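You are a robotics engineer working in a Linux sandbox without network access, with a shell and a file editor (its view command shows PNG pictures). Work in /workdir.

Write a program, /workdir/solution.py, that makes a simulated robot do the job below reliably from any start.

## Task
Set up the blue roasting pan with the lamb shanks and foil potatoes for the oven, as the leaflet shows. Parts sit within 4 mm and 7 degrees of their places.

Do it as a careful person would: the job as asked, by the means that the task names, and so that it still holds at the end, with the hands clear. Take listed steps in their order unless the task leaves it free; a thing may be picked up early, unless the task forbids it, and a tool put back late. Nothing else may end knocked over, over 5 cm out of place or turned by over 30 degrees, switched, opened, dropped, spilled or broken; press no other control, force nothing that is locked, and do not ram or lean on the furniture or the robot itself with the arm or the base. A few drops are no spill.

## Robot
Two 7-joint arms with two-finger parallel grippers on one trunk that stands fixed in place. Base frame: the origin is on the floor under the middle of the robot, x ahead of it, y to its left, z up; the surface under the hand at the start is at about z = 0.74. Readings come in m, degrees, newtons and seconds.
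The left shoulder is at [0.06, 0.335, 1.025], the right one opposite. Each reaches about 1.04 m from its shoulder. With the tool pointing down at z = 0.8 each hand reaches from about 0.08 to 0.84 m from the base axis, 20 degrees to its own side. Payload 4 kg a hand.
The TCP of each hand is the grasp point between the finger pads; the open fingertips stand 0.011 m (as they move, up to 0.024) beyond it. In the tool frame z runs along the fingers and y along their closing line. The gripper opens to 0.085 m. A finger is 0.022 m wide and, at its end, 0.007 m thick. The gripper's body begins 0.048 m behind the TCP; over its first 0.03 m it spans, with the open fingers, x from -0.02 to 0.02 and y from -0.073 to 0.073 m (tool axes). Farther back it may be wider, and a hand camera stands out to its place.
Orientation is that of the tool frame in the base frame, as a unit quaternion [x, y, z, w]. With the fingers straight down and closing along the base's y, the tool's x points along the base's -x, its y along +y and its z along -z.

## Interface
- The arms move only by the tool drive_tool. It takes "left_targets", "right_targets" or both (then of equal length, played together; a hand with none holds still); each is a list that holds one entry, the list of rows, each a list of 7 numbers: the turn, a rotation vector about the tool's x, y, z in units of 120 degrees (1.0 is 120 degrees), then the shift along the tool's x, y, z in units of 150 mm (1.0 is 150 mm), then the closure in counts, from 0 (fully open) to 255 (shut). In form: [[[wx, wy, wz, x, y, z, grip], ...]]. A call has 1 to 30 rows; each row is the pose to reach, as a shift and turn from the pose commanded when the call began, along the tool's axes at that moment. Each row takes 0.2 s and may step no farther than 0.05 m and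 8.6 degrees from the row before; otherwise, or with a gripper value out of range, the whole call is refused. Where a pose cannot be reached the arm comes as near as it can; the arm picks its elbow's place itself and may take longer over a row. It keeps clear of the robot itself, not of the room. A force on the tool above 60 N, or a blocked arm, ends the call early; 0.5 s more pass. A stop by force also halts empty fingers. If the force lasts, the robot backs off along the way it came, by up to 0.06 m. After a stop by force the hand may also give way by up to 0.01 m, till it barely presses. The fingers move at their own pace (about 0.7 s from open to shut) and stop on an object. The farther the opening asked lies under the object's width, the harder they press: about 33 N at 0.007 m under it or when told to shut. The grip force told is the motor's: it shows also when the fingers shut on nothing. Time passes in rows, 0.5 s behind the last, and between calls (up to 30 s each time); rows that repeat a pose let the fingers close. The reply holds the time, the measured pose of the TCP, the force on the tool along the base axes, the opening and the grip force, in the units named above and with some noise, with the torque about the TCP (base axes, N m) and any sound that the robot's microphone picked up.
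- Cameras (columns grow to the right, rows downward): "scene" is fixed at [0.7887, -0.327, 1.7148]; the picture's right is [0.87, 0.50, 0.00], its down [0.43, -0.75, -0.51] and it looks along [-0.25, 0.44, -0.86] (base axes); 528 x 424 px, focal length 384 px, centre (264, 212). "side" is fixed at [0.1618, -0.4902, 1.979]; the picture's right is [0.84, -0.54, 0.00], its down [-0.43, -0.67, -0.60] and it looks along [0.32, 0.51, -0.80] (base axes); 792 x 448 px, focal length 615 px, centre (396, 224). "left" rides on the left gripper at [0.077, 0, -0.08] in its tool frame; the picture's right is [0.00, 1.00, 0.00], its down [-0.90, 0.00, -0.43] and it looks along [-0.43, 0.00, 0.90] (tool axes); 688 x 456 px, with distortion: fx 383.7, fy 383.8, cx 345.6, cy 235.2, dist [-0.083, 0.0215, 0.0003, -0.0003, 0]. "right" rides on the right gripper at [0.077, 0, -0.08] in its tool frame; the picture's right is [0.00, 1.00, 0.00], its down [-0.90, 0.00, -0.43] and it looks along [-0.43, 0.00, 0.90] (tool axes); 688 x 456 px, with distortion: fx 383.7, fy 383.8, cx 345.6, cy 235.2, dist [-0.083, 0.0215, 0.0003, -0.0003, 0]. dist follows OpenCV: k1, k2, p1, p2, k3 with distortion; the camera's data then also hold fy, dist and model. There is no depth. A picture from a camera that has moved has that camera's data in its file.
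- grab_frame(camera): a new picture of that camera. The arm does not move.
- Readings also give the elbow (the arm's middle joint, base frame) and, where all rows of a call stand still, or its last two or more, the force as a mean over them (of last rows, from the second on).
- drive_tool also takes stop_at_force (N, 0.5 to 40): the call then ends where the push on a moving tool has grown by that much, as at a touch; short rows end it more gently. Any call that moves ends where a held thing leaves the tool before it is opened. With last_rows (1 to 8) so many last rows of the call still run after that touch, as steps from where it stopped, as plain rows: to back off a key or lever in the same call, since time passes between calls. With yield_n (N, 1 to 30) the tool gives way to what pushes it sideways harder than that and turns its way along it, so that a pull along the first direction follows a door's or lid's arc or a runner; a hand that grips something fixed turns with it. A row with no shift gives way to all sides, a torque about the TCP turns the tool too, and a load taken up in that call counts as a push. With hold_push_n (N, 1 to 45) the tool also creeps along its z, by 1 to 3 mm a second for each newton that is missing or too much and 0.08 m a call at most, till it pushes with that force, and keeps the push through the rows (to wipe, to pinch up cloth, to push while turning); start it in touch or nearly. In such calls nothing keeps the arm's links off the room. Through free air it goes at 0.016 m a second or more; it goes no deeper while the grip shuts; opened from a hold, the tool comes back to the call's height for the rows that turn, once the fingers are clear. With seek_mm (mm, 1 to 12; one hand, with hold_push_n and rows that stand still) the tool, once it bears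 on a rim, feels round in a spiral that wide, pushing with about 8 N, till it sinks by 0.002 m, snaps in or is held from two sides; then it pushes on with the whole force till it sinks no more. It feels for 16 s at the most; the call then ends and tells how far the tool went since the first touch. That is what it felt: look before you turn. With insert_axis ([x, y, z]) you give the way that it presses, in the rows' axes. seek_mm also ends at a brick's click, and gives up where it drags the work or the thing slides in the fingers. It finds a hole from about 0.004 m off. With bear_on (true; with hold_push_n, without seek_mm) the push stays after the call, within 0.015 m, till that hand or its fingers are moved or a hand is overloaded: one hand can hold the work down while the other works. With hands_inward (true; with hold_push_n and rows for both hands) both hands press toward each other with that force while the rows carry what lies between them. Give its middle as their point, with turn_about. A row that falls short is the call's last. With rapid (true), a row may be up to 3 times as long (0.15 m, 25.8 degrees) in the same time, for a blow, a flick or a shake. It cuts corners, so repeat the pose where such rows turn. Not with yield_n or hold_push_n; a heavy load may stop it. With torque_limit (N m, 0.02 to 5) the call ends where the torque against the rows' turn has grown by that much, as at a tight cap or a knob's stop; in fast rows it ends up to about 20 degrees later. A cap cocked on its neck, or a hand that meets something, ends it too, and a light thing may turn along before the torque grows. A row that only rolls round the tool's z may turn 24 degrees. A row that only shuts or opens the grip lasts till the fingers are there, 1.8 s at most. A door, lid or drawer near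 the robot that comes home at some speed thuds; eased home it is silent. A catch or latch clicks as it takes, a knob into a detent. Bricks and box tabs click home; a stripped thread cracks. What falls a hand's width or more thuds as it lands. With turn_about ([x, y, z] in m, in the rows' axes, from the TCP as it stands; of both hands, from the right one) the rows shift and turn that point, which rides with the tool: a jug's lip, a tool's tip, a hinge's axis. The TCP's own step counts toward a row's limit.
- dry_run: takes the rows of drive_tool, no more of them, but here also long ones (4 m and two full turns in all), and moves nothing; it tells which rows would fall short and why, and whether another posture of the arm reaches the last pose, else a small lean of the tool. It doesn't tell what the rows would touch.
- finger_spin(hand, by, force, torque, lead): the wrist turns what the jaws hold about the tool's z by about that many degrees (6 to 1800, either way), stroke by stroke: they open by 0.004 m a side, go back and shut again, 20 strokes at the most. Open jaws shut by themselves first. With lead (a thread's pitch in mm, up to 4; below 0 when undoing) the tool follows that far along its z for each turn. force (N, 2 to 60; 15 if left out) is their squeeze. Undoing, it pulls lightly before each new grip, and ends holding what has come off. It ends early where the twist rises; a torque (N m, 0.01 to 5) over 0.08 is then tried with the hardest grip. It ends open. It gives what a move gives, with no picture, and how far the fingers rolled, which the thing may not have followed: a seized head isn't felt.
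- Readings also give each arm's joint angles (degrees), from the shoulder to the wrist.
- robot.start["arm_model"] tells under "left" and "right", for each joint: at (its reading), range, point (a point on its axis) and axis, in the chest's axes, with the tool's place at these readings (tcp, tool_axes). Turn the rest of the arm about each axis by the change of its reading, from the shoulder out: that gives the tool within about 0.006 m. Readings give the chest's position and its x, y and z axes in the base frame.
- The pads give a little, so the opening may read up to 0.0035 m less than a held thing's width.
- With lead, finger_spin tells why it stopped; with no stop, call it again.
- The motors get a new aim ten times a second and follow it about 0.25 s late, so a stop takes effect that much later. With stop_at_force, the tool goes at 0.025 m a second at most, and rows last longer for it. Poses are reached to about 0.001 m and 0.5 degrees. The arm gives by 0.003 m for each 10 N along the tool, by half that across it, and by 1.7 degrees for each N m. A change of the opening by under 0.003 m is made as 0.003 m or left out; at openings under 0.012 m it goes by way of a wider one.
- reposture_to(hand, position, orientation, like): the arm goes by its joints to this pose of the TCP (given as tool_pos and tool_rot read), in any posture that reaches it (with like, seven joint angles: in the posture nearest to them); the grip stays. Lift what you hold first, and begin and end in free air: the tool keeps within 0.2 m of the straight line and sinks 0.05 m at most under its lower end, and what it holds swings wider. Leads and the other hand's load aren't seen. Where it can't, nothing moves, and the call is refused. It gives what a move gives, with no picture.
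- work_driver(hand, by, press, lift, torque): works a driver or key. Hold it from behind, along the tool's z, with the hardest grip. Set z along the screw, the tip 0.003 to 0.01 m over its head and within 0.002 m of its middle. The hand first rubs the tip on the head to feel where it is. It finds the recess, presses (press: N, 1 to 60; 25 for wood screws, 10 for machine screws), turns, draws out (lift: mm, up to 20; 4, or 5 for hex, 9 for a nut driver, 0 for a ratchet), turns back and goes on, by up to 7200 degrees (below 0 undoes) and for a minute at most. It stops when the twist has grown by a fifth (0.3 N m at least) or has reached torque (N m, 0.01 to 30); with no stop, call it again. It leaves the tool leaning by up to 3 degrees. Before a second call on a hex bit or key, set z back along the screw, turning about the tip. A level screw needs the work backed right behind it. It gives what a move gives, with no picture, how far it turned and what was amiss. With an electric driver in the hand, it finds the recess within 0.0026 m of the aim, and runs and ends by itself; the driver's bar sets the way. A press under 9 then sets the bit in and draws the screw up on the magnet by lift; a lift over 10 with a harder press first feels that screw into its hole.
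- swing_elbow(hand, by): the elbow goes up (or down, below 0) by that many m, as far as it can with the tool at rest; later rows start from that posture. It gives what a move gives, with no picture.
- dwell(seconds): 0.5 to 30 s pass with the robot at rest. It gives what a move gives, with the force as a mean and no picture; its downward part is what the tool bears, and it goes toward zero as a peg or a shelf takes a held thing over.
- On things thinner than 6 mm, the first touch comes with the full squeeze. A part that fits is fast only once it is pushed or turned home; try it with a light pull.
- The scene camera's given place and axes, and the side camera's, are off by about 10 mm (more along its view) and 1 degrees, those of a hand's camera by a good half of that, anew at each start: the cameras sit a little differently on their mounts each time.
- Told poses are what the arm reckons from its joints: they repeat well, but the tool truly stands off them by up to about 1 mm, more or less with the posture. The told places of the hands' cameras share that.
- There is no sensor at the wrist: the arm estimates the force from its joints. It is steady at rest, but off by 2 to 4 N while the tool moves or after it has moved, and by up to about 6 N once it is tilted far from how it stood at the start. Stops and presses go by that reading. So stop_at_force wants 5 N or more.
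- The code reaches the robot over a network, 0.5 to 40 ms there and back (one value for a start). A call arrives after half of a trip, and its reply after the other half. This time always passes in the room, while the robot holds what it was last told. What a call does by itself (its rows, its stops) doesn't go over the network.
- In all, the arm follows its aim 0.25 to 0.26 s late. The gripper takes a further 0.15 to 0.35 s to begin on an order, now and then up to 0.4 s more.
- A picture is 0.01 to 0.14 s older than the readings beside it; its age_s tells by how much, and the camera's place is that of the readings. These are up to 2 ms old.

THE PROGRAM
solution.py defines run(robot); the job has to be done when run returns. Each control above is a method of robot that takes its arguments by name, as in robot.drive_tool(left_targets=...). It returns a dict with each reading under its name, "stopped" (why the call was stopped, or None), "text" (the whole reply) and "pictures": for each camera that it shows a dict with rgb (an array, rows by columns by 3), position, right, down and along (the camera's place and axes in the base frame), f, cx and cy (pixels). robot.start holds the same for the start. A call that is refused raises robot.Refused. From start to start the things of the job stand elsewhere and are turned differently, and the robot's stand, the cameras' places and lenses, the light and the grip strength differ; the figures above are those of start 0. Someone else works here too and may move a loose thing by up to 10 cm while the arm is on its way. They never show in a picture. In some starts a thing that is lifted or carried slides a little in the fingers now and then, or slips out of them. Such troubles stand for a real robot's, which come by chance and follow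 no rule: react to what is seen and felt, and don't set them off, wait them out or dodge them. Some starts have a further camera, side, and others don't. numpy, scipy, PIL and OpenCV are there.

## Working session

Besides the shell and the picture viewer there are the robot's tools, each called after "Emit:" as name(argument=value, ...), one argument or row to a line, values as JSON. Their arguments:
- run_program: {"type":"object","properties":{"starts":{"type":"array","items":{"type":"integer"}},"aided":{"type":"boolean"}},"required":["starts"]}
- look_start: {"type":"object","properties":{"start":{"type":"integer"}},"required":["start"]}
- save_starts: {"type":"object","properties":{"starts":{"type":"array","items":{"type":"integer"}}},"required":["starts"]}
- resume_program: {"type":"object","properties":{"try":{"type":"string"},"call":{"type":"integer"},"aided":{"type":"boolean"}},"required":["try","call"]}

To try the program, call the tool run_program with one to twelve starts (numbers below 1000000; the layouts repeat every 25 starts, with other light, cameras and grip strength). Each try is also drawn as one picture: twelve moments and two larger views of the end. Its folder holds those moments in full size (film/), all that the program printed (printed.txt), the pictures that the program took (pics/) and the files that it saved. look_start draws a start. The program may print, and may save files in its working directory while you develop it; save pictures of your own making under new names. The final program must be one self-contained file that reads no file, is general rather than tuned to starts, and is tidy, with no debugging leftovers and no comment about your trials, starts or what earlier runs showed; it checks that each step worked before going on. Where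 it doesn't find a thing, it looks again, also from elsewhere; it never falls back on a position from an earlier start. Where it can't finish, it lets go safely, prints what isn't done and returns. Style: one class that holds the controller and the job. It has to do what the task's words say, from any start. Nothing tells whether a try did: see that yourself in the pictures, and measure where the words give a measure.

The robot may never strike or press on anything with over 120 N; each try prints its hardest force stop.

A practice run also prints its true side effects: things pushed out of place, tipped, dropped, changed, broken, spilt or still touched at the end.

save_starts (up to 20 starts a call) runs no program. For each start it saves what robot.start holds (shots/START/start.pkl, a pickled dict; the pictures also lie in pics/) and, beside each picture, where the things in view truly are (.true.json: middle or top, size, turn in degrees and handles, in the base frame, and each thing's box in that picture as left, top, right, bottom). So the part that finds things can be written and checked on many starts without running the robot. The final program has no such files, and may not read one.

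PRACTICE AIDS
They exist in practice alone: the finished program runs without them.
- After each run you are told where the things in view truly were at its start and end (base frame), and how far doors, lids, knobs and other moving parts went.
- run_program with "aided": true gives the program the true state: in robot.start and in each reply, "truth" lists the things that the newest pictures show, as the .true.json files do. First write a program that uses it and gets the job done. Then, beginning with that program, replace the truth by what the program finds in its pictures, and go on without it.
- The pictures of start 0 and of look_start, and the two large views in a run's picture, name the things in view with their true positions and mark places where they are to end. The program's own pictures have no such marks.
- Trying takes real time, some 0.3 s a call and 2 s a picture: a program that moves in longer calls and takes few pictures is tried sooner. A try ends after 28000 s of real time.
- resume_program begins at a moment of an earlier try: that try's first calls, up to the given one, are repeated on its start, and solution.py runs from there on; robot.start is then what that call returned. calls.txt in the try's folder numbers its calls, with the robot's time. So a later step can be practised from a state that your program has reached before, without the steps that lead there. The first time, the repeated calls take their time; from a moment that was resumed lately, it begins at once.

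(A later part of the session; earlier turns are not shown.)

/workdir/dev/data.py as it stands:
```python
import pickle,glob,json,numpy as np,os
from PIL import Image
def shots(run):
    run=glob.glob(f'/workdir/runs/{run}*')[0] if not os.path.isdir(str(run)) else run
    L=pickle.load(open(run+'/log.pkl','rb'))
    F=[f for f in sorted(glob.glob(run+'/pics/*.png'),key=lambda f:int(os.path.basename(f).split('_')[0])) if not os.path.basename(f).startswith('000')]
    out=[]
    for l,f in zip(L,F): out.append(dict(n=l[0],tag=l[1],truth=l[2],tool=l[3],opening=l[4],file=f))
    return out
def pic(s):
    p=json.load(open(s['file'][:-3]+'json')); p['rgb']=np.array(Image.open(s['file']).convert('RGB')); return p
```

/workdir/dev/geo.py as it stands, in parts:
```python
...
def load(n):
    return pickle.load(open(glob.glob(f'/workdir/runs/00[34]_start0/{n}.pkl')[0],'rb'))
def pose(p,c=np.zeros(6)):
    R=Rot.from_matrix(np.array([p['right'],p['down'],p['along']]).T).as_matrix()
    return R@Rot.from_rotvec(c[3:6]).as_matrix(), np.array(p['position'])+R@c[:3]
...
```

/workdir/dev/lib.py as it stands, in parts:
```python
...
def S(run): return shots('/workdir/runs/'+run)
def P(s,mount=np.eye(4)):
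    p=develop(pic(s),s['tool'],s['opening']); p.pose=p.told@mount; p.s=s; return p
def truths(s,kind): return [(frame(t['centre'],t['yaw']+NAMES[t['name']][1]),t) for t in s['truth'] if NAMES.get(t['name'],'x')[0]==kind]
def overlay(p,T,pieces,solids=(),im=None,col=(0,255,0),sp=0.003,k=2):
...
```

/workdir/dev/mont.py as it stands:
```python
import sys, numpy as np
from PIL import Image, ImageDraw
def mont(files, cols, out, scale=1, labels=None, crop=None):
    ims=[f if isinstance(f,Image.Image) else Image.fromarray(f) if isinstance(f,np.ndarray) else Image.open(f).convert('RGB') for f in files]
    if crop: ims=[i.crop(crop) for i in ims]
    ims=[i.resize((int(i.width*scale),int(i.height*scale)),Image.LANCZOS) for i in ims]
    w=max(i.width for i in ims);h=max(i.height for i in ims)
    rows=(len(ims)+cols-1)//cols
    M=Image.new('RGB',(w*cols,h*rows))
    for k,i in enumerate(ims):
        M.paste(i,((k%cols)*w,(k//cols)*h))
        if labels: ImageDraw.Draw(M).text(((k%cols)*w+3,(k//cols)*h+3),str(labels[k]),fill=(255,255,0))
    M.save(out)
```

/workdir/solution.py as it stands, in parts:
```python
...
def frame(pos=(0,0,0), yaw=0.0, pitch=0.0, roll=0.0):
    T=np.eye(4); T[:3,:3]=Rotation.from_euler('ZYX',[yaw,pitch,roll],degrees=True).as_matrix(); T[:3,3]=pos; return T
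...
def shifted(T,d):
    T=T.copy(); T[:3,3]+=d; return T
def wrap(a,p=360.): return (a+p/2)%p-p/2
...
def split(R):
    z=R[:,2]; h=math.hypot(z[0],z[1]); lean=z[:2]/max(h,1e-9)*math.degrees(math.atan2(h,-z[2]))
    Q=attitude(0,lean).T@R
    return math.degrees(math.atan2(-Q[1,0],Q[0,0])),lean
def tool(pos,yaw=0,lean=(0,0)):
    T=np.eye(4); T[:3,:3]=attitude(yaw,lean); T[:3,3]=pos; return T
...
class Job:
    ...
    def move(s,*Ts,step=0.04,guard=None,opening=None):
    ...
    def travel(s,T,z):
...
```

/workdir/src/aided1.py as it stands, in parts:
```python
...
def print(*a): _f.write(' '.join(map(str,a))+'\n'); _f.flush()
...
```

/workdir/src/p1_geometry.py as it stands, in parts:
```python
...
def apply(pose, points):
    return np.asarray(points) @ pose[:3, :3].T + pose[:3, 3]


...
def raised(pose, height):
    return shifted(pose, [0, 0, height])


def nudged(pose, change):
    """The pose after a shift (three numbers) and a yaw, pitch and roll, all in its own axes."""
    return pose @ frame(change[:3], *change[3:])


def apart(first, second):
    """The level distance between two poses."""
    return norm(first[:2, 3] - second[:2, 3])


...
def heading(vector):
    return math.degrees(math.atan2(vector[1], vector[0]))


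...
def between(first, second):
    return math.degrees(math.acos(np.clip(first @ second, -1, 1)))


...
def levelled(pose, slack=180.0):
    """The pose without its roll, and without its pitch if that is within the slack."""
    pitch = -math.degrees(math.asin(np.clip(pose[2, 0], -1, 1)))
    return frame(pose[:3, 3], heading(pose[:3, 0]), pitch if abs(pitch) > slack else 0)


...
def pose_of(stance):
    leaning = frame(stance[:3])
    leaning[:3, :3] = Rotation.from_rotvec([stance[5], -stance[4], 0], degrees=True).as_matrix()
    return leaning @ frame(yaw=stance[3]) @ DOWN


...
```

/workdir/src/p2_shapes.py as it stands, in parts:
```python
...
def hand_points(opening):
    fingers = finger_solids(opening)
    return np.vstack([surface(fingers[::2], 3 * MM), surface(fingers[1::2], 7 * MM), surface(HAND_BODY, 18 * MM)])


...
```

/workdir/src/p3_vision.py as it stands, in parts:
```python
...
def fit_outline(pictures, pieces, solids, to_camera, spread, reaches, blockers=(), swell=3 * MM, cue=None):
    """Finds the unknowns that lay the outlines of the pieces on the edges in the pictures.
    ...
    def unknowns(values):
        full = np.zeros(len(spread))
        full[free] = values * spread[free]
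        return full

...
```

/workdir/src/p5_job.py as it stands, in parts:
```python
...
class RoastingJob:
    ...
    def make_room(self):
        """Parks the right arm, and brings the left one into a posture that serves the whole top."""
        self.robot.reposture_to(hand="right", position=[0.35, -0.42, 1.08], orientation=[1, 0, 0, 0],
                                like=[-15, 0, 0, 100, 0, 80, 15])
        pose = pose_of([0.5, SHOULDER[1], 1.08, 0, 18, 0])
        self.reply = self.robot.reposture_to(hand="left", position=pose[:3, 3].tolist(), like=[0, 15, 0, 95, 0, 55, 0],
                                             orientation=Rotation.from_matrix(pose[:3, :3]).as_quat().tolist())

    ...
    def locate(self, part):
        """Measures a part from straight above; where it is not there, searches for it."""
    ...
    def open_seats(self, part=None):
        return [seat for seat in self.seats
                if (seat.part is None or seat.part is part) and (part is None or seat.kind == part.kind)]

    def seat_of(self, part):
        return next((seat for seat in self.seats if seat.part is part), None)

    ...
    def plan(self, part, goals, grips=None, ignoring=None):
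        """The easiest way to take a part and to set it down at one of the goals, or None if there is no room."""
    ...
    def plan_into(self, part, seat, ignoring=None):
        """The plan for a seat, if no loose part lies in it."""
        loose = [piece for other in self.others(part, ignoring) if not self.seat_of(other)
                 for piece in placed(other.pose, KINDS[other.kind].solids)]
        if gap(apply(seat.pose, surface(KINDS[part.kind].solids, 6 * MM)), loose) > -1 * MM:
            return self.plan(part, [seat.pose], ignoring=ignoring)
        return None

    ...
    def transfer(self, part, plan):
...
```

```bash
cd /workdir/dev; cat > t_v5.py <<'E'
from lib import *
from PIL import Image
cal=pickle.load(open('cal.pkl','rb')); ims=[]
for run in ('008_start7','008_start13'):
    sh=S(run); ims+=[pic(sh[4])['rgb'],pic([s for s in sh if s['tag']=='look shank'][0])['rgb']]
for i in (9,16):
    ims.append(np.array(Image.open(f'/workdir/shots/{i}/pics/000_scene.png').convert('RGB').crop((250,0,528,200)).resize((634,456),Image.LANCZOS)))
mont(ims,3,'../view/a.png',0.9)
E
python3 t_v5.py; cat ../runs/00[3-6]*/printed.txt | grep -i -B1 -A3 wall | head -30
```

```text
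floor [-0.0407 -0.065   0.0243] [-0.9, -0.7, 1.3] 0.0573 stopped in row 8 (left hand): the force on the tool changed by as much as was asked; the c
wall 0.043 [-0.039  -0.1176  0.0657] [0.4, 4.3, 1.0] 0.0576 
wall 0.036 [-0.04  -0.104  0.06 ] [-2.1, 2.9, 2.9] 0.0573 stopped in row 10 (left hand): the force on the tool changed by as much as was asked; the 
wall 0.028 [-0.0395 -0.1038  0.0523] [0.5, 1.4, 0.4] 0.0573 stopped in row 9 (left hand): the force on the tool changed by as much as was asked; the c
wall 0.02 [-0.0401 -0.1038  0.0449] [-0.3, 1.5, 0.9] 0.0573 stopped in row 10 (left hand): the force on the tool changed by as much as was asked; the 
wall 0.012 [-0.0392 -0.1029  0.0364] [-1.2, 0.7, -0.8] 0.0573 stopped in row 10 (left hand): the force on the tool changed by as much as was asked; the 
wallL 0.02 [-0.0395  0.1039  0.0444] [-1.2, -2.2, 1.0] 0.0573 stopped in row 11 (left hand): the force on the tool changed by as much as was asked; the 
wall near [-0.083   0.035   0.0429] [0.7, -1.7, 1.8] 0.0573 stopped in row 3 (left hand): the force on the tool changed by as much as was asked; the c
floor closed [-0.0403  0.0354  0.0285] [-0.4, 0.4, 0.6] 0.0 stopped in row 7 (left hand): the force on the tool changed by as much as was asked; the c
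floor open [-0.0398  0.0348  0.0156] [-0.5, 1.1, 0.5] 0.0851 stopped in row 8 (left hand): the force on the tool changed by as much as was asked; the c
table [-0.1291 -0.1151  0.0191] [0.3, -1.2, 1.4] 0.0573 stopped in row 10 (left hand): the force on the tool changed by as much as was asked; the 
```

View /workdir/view/a.png

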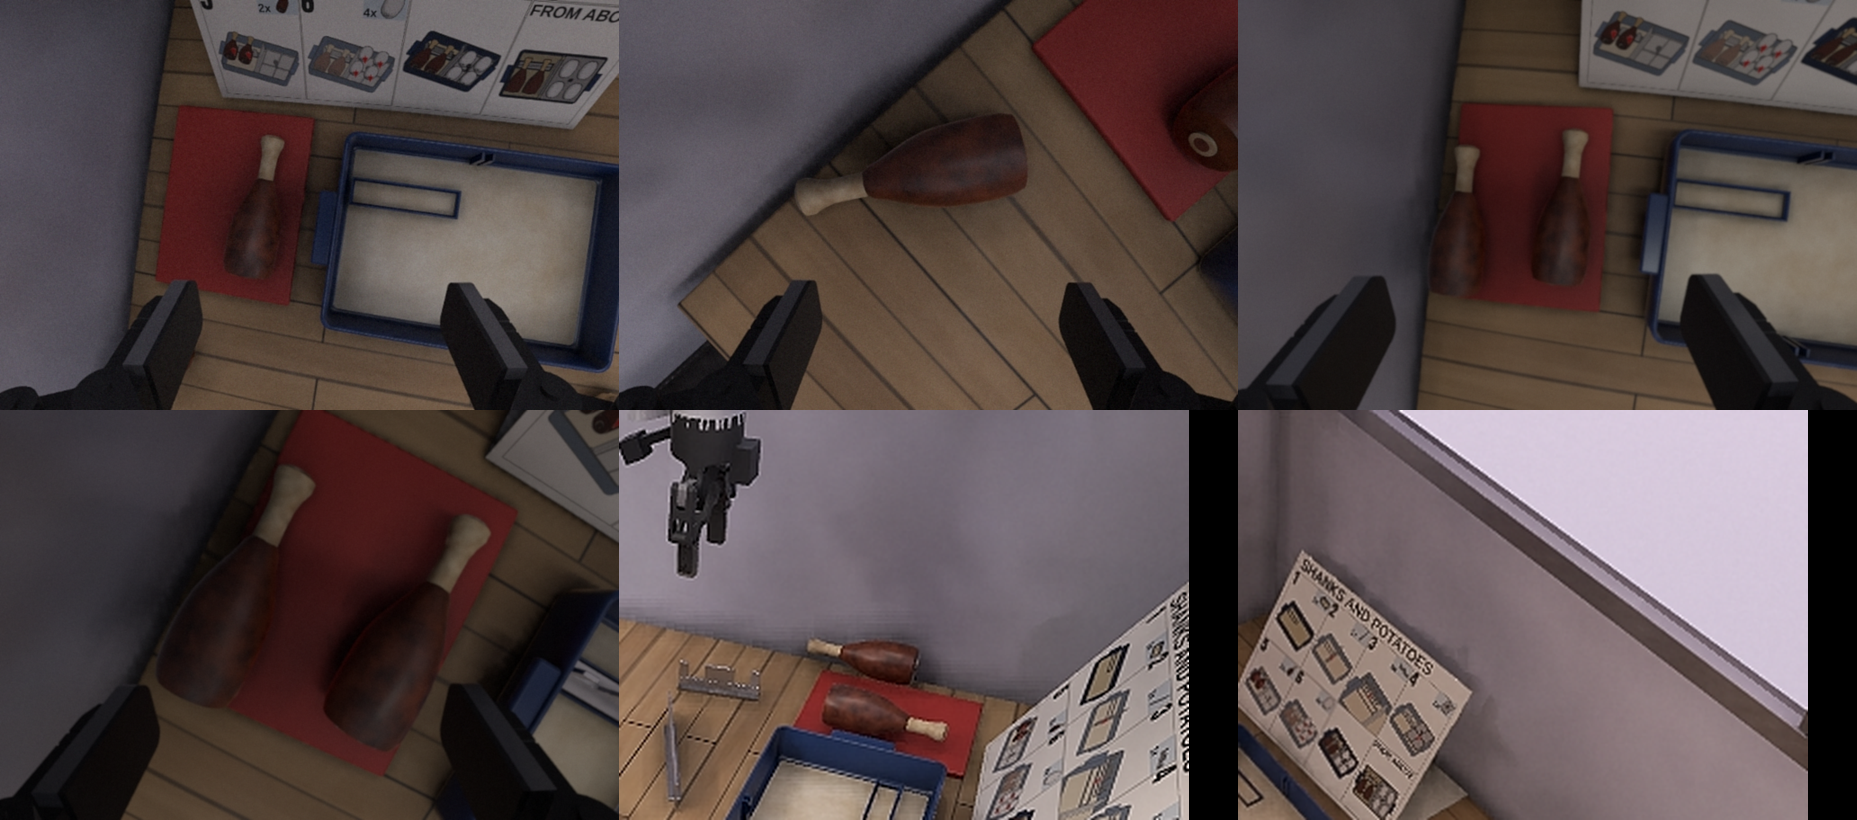

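```bash
cd /workdir; cat > dev/trace.py <<'E'


# ======================= DEV ONLY =======================
import pickle as _pk, time as _time
np.set_printoptions(precision=1, suppress=True, linewidth=200)
_f = open('dev.txt', 'w')
_NAMES={'pan divider':('divider',90),'bone rest':('rest',0),'potato rack':('rack',90),'lamb shank':('shank',0),'foil-wrapped potato':('potato',0),'blue roasting pan':('pan',90)}
def log(*a): _f.write(' '.join(map(str, a)) + '\n'); _f.flush()
class Spy:
    def __init__(s, robot): s.r = robot; s.start = robot.start; s.Refused = robot.Refused; s.n = 0; s.truth = robot.start.get('truth'); s.t = 0; s.hook = None; s.pics = []
    def __getattr__(s, name):
        def call(**k):
            o = getattr(s.r, name)(**k); s.n += 1; s.truth = o.get('truth', s.truth); s.t = o.get('time_s', s.t)
            for l in o['text'].split('\n'):
                if not l.startswith(('time_s','left_','right_','chest','left joints','right joints','taken','stops so')) and l.strip(): log('      !', s.n, l[:190])
            return o
        return call
class Dev(RoastingJob):
    def true(s, kind, pose):
        L = [(frame(t['centre'], t['yaw'] + _NAMES[t['name']][1]), t) for t in (s.robot.truth or []) if _NAMES.get(t['name'], 'x')[0] == kind]
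        if not L or pose is None: return ''
        T, t = min(L, key=lambda a: norm((a[0] - pose)[:3, 3])); D = inverse(levelled(pose)) @ T
        return 'TRUE-off %s %.0f tilt %s' % (D[:3, 3] * 1000, wrap(heading(D[:3, 0]), 360 if kind == 'shank' else 180), t['tilt'])
    def at(s, pose):
        return 'None' if pose is None else '%s %.1f' % ((pose - s.pan)[:3, 3] * 1000, heading(pose[:3, 0]))
    def name(s, part): return '%s%d' % (part.kind, [p is part for p in s.parts].index(True))
    def L(s, *a): log('%3d t=%.0f' % (s.robot.n, s.robot.t), *a)
    def snap(s):
        p = super().snap(); s.robot.pics.append((s.robot.n, sys._getframe(1).f_code.co_name + '/' + sys._getframe(2).f_code.co_name, s.robot.truth, s.tool(), s.reply['left_opening']))
        _pk.dump(s.robot.pics, open('log.pkl', 'wb')); return p
    def calibrate(s):
        super().calibrate(); s.L('pan', s.pan[:2, 3] * 1000, round(heading(s.pan[:3, 0]), 2), s.true('pan', s.pan), 'mount', s.mount[:3, 3] * 1000); _pk.dump((s.mount, s.pan, s.wood), open('cal.pkl', 'wb'))
    def survey(s):
        super().survey(); s.L('top', round(s.top.front - s.pan[0, 3], 3), round(s.top.left - s.pan[1, 3], 3), [(p.kind, s.at(p.pose)) for p in s.parts])
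    def measure(s, part, guess, pictures):
        r = super().measure(part, guess, pictures); c = sys._getframe(1).f_code.co_name
        if c != 'recognise': s.L('   ', c, s.name(part), len(pictures), s.at(r[0]), 'm%.2f' % r[1], s.true(part.kind, r[0]))
        else: s._m.append((r[1], r[0]))
        return r
    def recognise(s, part, pictures, area, certainty, *a):
        s._m = []; r = super().recognise(part, pictures, area, certainty, *a)
        m = [x for x, p in s._m if p is r]; o = [x for x, p in s._m if r is None or apart(p, r) > 0.008]
        s.L('    see', s.name(part), len(pictures), certainty, s.at(r), 'm%.2f other %.2f' % (max(m + [0]), max(o + [0])), s.true(part.kind, r)); return r
    def take(s, part, plan):
        z = plan.grip.pose[:3, 2]
        s.L('take', s.name(part), 'c%.0f x%d w%.0f o%.0f r%.0f (%d,%d)' % (plan.cost, plan.grip.point[0], plan.grip.width * 1000, plan.opening * 1000, plan.release * 1000, round(math.degrees(math.asin(z[0]))), round(math.degrees(math.asin(z[1])))), '->', s.at(plan.place @ inverse(plan.hold)))
        r = super().take(part, plan); s.L('  took' if r else '  NOT-TAKEN', s.reply['left_opening'], s.true(part.kind, s.tool() @ inverse(plan.hold))); return r
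    def carry(s, part, plan, place):
        r = super().carry(part, plan, place); s.L('  carried' if r else '  SLIPPED', s.reply['left_opening'], s.at(s.tool()), s.true(part.kind, s.tool() @ inverse(plan.hold))); return r
    def lower(s, part, plan, place):
        r = super().lower(part, plan, place); s.L('  lowered' if r else '  BLOCKED', (s.tool() - place)[:3, 3] * 1000, s.reply['left_force'], s.reply['left_opening'], s.true(part.kind, place @ inverse(plan.hold))); return r
    def book(s, part):
        super().book(part); seat = s.seat_of(part)
        if seat: s.L('SEATED', s.name(part), seat.place, (inverse(seat.pose) @ part.pose)[:3, 3] * 1000, s.true(part.kind, seat.pose))
    def make_way(s, part, seat): s.L('MAKE-WAY', s.name(part)); super().make_way(part, seat)
    def work_on(s, seat): s.L('== seat', seat.kind, seat.place, 'try', seat.tries + 1, 'cpu %.0f' % _time.process_time()); super().work_on(seat)
import sys
def run(robot):
    job = Dev(Spy(robot)); job.run(); log('END t', job.robot.t, 'calls', job.robot.n, 'pics', len(job.robot.pics), 'open', len(job.open_seats()), 'tries', [s.tries for s in job.seats])
E
cat > build.sh <<'E'
#!/bin/bash
# build.sh            -> final program;  build.sh dev [extra.py] -> with tracing
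cd /workdir; cat src/p[1-5]_*.py > solution.py
if [ "$1" = dev ]; then cat dev/trace.py $2 >> solution.py; fi
python3 -c "import ast;ast.parse(open('solution.py').read())" && wc -l solution.py
E
chmod +x build.sh
cat > dev/x_wall.py <<'E'
def run(robot):
    s = Dev(Spy(robot)); s.make_room(); s.calibrate(); s.survey()
    for x,z in ((0.45,0.86),(0.45,0.95)):
        s.opening=0; P=pose_of([x,s.top.left-0.04,z,0,0,40]); s.travel(P)
        s.move(shifted(P,[0,0.09,0]),step=0.003,stop_at_force=6)
        pts=apply(s.tool(),hand_points(0.0)); log('wall',pts[:,1].max()-s.top.left,pts[:,1].max()-s.pan[1,3],s.reply['left_force']); s.move(P)
    s.opening=OPEN
    s.travel(pose_of([0.45,0.4,0.9,0,0,0]))
    for seat,off in zip(s.seats[:3],([0,0.004,0],[0.002,0.002,0],[0.0,-0.004,0])):
        true=seat.pose; part=[p for p in s.parts if p.kind==seat.kind][0]; s.locate(part)
        seat.pose=shifted(true,off); plan=s.plan_into(part,seat); s.transfer(part,plan); seat.pose=true; s.locate(part)
E
./build.sh dev dev/x_wall.py
```

```text
1231 solution.py
```

Emit:
run_program(
  starts=[0],
  aided=true,
)

```text
start 0: the program crashed; ended at 187 s after 99 calls; force stops 0; side effects: none; picture: runs/009_start0/film.png
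truly, at the start (base frame, m): pan divider middle [0.452, 0.362, 0.762], turned -118.0 degrees; bone rest middle [0.474, 0.587, 0.761], turned -55.0 degrees; potato rack middle [0.886, 0.007, 0.768], turned 72.0 degrees; lamb shank middle [0.714, 0.693, 0.779], turned 15.0 degrees; lamb shank middle [0.697, 0.565, 0.779], turned -2.0 degrees; foil-wrapped potato middle [0.457, 0.188, 0.764], turned -149.0 degrees; foil-wrapped potato middle [0.405, -0.036, 0.764], turned 85.0 degrees; foil-wrapped potato middle [0.699, 0.019, 0.764], turned -40.0 degrees; foil-wrapped potato middle [0.569, 0.072, 0.764], turned 139.0 degrees; red meat board middle [0.695, 0.611, 0.745], turned -89.0 degrees; blue roasting pan middle [0.68, 0.315, 0.766], turned -90.0 degrees; flame ring middle [0.58, -0.22, 0.746], turned -90.0 degrees; leaflet middle [0.935, 0.35, 0.873], turned -92.0 degrees
truly, at the end (base frame, m): pan divider middle [0.451, 0.363, 0.762], turned -118.0 degrees; bone rest middle [0.726, 0.392, 0.766], turned 90.0 degrees; potato rack middle [0.805, 0.01, 0.791], turned 70.0 degrees; lamb shank middle [0.714, 0.693, 0.779], turned 15.0 degrees; lamb shank middle [0.697, 0.565, 0.779], turned -2.0 degrees; foil-wrapped potato middle [0.457, 0.188, 0.764], turned -149.0 degrees; foil-wrapped potato middle [0.405, -0.036, 0.764], turned 85.0 degrees; foil-wrapped potato middle [0.699, 0.019, 0.764], turned -40.0 degrees; foil-wrapped potato middle [0.569, 0.072, 0.764], turned 139.0 degrees; spill dish middle [0.736, -0.213, 0.749], turned -90.0 degrees; leaflet middle [0.934, -0.425, 0.873], turned -90.0 degrees; gas ring body middle [0.702, -0.425, 0.778], turned -90.0 degrees; flame ring middle [0.58, -0.22, 0.746], turned -90.0 degrees; gas knob middle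 [0.513, -0.31, 0.752], turned -90.0 degrees; gas jet middle [0.515, -0.37, 0.749], turned -90.0 degrees; inner crown middle [0.513, -0.497, 0.748], turned -90.0 degrees
Traceback (most recent call last):
  File "solution.py", line 1231, in run
    seat.pose=shifted(true,off); plan=s.plan_into(part,seat); s.transfer(part,plan); seat.pose=true; s.locate(part)
                                                                                                     ~~~~~~~~^^^^^^
  File "solution.py", line 922, in locate
    raise Stuck(f"a {part.kind} is not to be found")
<run_path>.Stuck: a rack is not to be found
```

```bash
cd /workdir; cut -c1-260 runs/009_start0/dev.txt; wc -l src/*
```

```text
 12 t=30 pan [679.4 315.3] 0.09 TRUE-off [ 0.6 -0.3 21. ] -0 tilt 0 mount [-5.6 -3.7 -5.1]
 20 t=45     see rack0 9 0.72 [ 205.5 -307.3   24.5] 162.5 m0.95 other 0.60 TRUE-off [-1.4  0.6 -1.5] -0 tilt 0
 20 t=45     see shank1 9 0.72 [ 17.  250.4  34.6] -1.7 m0.78 other 0.75 TRUE-off [ 0.6 -0.7 -0.6] -0 tilt 0
 20 t=45     see shank2 9 0.72 [ 33.9 378.9  32.1] 15.3 m0.75 other 0.31 TRUE-off [ 0.4 -1.3  1.9] -0 tilt 0
 20 t=45     see potato3 9 0.72 [  19.2 -294.6   19. ] 141.8 m0.90 other 0.90 TRUE-off [-1.4  1.   0. ] -2 tilt 0
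 20 t=45     see potato4 9 0.72 [-111.  -240.8   19. ] 140.8 m0.90 other 0.90 TRUE-off [-2.1  1.6  0. ] -2 tilt 0
 20 t=45     see potato5 9 0.72 [-220.7 -127.9   19. ] 35.7 m0.90 other 0.90 TRUE-off [-1.   1.4  0. ] -5 tilt 0
 20 t=45     see potato6 9 0.72 [-275.  -349.7   19. ] 85.6 m0.90 other 0.90 TRUE-off [-1.5 -0.7  0. ] -1 tilt 0
 20 t=45     see rest7 9 0.72 [-206.2  271.8   16.8] 125.3 m0.85 other 0.58 TRUE-off [-0.6 -0.7 -0.8] -0 tilt 0
 20 t=45     see divider8 9 0.72 [-228.6   47.2   19.3] 152.3 m0.85 other 0.41 TRUE-off [-1.3 -0.1 -2.3] -0 tilt 0
 20 t=45 top -0.462 0.406 [('rack', '[ 205.5 -307.3   24.5] 162.5'), ('shank', '[ 17.  250.4  34.6] -1.7'), ('shank', '[ 33.9 378.9  32.1] 15.3'), ('potato', '[  19.2 -294.6   19. ] 141.8'), ('potato', '[-111.  -240.8   19. ] 140.8'), ('potato', '[-220.7 -127.
      ! 23 stopped in row 14 (left hand): the force on the tool changed by as much as was asked; the commanded pose now lies on the row's line, as far along as the tool got
wall 0.015307081596451666 0.42130708159645164 [1.5, -1.8, 1.2]
      ! 26 stopped in row 14 (left hand): the force on the tool changed by as much as was asked; the commanded pose now lies on the row's line, as far along as the tool got
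wall 0.015315277040673703 0.4213152770406737 [1.3, -1.6, -0.6]
 30 t=76     see divider8 1 1.0 [-228.5   47.1   16.9] 152.3 m0.90 other 0.72 TRUE-off [-1.1 -0.2  0.1] -0 tilt 0
 30 t=76 take divider8 c4 x0 w3 o20 r20 (0,0) -> [ 0.  4. 22.] -179.9
 32 t=80     take divider8 1 [-228.3   47.6   17.4] 152.3 m0.84 TRUE-off [-1.3  0.4 -0.4] -0 tilt 0
 32 t=80     take divider8 2 [-228.4   47.4   17.4] 152.3 m0.82 TRUE-off [-1.3  0.2 -0.4] -0 tilt 0
 35 t=84   took 0.0029 TRUE-off [-1.3  0.2 -0.5] -0 tilt 0
      ! 36 stopped in row 4 (left hand): the held thing left the tool; the commanded pose is now the measured one
 36 t=86   SLIPPED 0.0 [-228.6   47.4  115.3] -27.7 TRUE-off [ -0.1  -0.4 -80.2] -0 tilt 0
 40 t=91     see divider8 1 1.0 [-229.3   48.2   17. ] 152.3 m0.86 other 0.60 TRUE-off [-1. -0. -0.] -0 tilt 0
 42 t=94     see rest7 1 1.0 [-206.2  271.6   17. ] 125.3 m0.89 other 0.49 TRUE-off [-0.4 -0.7 -1. ] -0 tilt 0
 42 t=94 take rest7 c11 x0 w4 o20 r20 (0,0) -> [47.9 78.1 21. ] -89.9
 44 t=98     take rest7 1 [-204.9  271.4   17.6] 125.4 m0.83 TRUE-off [ 0.5  0.2 -1.6] -0 tilt 0
 44 t=98     take rest7 2 [-205.5  271.5   16.8] 125.5 m0.76 TRUE-off [ 0.1 -0.2 -0.8] -1 tilt 0
 47 t=102   took 0.0038 TRUE-off [-0.  -0.4 -1.1] 0 tilt 0
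 49 t=108   carried 0.0038 [ 47.7  77.3 120.4] 89.8 TRUE-off [-0.3  0.9 -5.3] 0 tilt 0
      ! 51 stopped in row 4 (left hand): the force on the tool changed by as much as was asked; the commanded pose now lies on the row's line, as far along as the tool got
      ! 52 the left tool went since the first touch: [-0.0022, -0.0015, -0.0055]
      ! 52 stopped in row 2 (left hand): it sank and bears again, or is held from two sides; the commanded pose is now the measured one
 52 t=118   lowered [-1.4 -1.9  5.1] [-0.5, -0.9, -0.2] 0.0038 TRUE-off [ 1.4 -1.2  0. ] -0 tilt 0
 56 t=125     see rest7 1 1.0 [46.  76.6 22.5] -90.1 m0.89 other 0.51 TRUE-off [-0.1  0.6 -1.5] 0 tilt 0
 56 t=125 SEATED rest7 (46, 76, 21) [ 0.6 -0.1  1.5] TRUE-off [ 0.6 -0.8  0. ] -0 tilt 0
 58 t=128     see rack0 1 1.0 [ 205.3 -306.9   23.7] 162.4 m0.96 other 0.44 TRUE-off [-1.7  0.9 -0.7] -0 tilt 0
 58 t=128 take rack0 c16 x0 w18 o40 r40 (35,0) -> [  0.1 -81.   28. ] -179.9
 60 t=130     take rack0 1 [ 205.3 -307.3   23.8] 162.4 m0.93 TRUE-off [-1.6  0.6 -0.8] -0 tilt 0
 60 t=130     take rack0 2 [ 205.3 -307.1   23.8] 162.4 m0.94 TRUE-off [-1.7  0.7 -0.8] -0 tilt 0
 63 t=135   took 0.0179 TRUE-off [-1.1  0.4 -1. ] -0 tilt 0
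      ! 65 stopped in row 7 (left hand): the held thing left the tool; the commanded pose is now the measured one
 65 t=138   SLIPPED 0.0 [  59.8 -304.8  136.3] -17.6 TRUE-off [-55.9 -19.5 -60.3] -2 tilt 15
 69 t=143     refresh potato3 1 [  19.2 -294.6   19. ] 141.8 m0.00 TRUE-off [-1.4  1.   0. ] -2 tilt 0
 69 t=143     see rack0 1 1.0 [ 116.6 -302.9   24.9] 160.9 m0.66 other 0.31 TRUE-off [-9.3 -0.7 21.1] -1 tilt 15
 71 t=145     see rack0 1 1.0 None m0.00 other 0.49 
 71 t=145     see rack0 1 0.72 None m0.00 other 0.49 
 73 t=148     see rack0 1 0.72 [ 118.7 -301.2   23.4] 160.2 m0.63 other 0.50 TRUE-off [-7.9  1.5 22.6] -0 tilt 15
 75 t=150     see rack0 1 1.0 None m0.00 other 0.49 
 75 t=150     see rack0 1 0.72 None m0.00 other 0.49 
 83 t=163     see rack0 4 0.72 None m0.00 other 0.68 
 83 t=163     see rack0 4 0.72 None m0.00 other 0.68 
 95 t=179     see rack0 6 0.72 [ 253.9 -592.7   22.4] 0.1 m0.63 other 0.51 TRUE-off [-128.   287.5   23.6] -20 tilt 15
 97 t=184     see rack0 1 1.0 None m0.00 other 0.55 
 97 t=184     see rack0 1 0.72 None m0.00 other 0.55 
 97 t=184     see rack0 6 0.72 [ 253.9 -592.7   22.4] 0.1 m0.63 other 0.51 TRUE-off [-128.   287.5   23.6] -20 tilt 15
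 99 t=187     see rack0 1 1.0 None m0.00 other 0.34 
 99 t=187     see rack0 1 0.72 None m0.00 other 0.34 
  182 src/aided1.py
  225 src/p1_geometry.py
  149 src/p2_shapes.py
  150 src/p3_vision.py
  108 src/p4_maps.py
  529 src/p5_job.py
 1343 total
```

View /workdir/runs/009_start0/film.png

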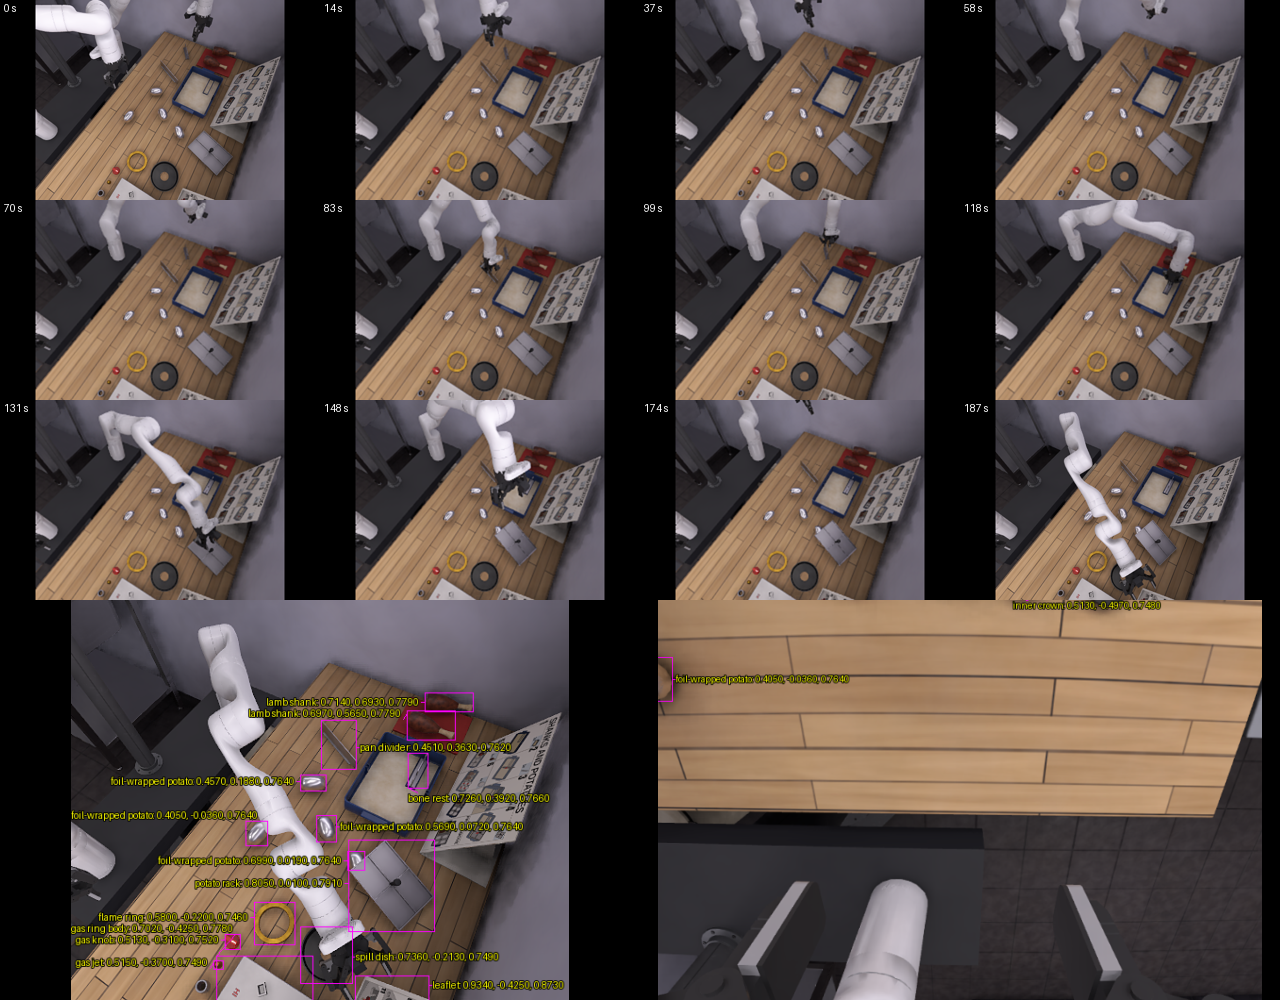

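```bash
cd /workdir/dev; cat > t_tilt.py <<'E'
from lib import *
run='009_start0'; m,pan,wood=pickle.load(open(f'../runs/{run}/cal.pkl','rb')); sh=S(run); K=KINDS['rack']; ims=[]
pp=[P(s,m) for s in sh if 69<=s['n']<=75]
G=truths(pp[0].s,'rack')[0]; print(G[1])
T0=frame(pan[:3,3]+[.1166,-.3029,.023],160.9)
for pics in [[p] for p in pp]+[[pp[0],pp[2]]]:
  for re in ((30,14,6),(40,24,12,6)):
    t0=time.time(); T=raised(T0,.012)
    r=fit_outline(pics,K.edges,K.solids,lambda u,p:inverse(p.pose)@nudged(T,u),[.008,.008,.014,4,10,10],re); T=nudged(T,r.unknowns)
    print(len(pics),re,(T-G[0])[:3,3]*1000,r.unknowns[3:],round(between(T[:3,2],np.array([0,0,1.])),1),round(r.match,2),round(time.time()-t0,2))
  ims.append(overlay(pics[0],T,K.edges,K.solids))
mont(ims[:4],2,'../view/a.png',.6)
E
python3 t_tilt.py
```

```text
{'name': 'potato rack', 'centre': [0.805, 0.01, 0.791], 'size': [0.134, 0.194, 0.056], 'yaw': 70.0, 'tilt': 15, 'foot_top_z': [0.74, 0.843]}
1 (30, 14, 6) [-0.99  0.77 -0.13] [ -0.54 -14.35  -0.34] 14.3 0.87 0.06
1 (40, 24, 12, 6) [-0.92  0.58  0.69] [ -0.49 -14.57  -0.14] 14.6 0.89 0.08
1 (30, 14, 6) [-1.8   0.88 -7.27] [ -0.58 -13.86   0.26] 13.9 0.82 0.06
1 (40, 24, 12, 6) [ 0.11  1.02 -3.06] [ -0.5  -14.2   -0.84] 14.2 0.9 0.08
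1 (30, 14, 6) [-1.13  0.39  2.7 ] [ -0.55 -14.57  -0.05] 14.6 0.9 0.06
1 (40, 24, 12, 6) [-1.11  0.4   2.58] [ -0.54 -14.54  -0.07] 14.5 0.91 0.07
1 (30, 14, 6) [-0.17  0.87 -2.78] [ -0.51 -14.38  -0.76] 14.4 0.88 0.06
1 (40, 24, 12, 6) [-0.17  0.87 -2.77] [ -0.52 -14.37  -0.75] 14.4 0.89 0.08
2 (30, 14, 6) [-1.    0.47  1.34] [ -0.52 -14.66  -0.08] 14.7 0.9 0.12
2 (40, 24, 12, 6) [-0.99  0.47  1.34] [ -0.51 -14.65  -0.07] 14.6 0.9 0.15
```

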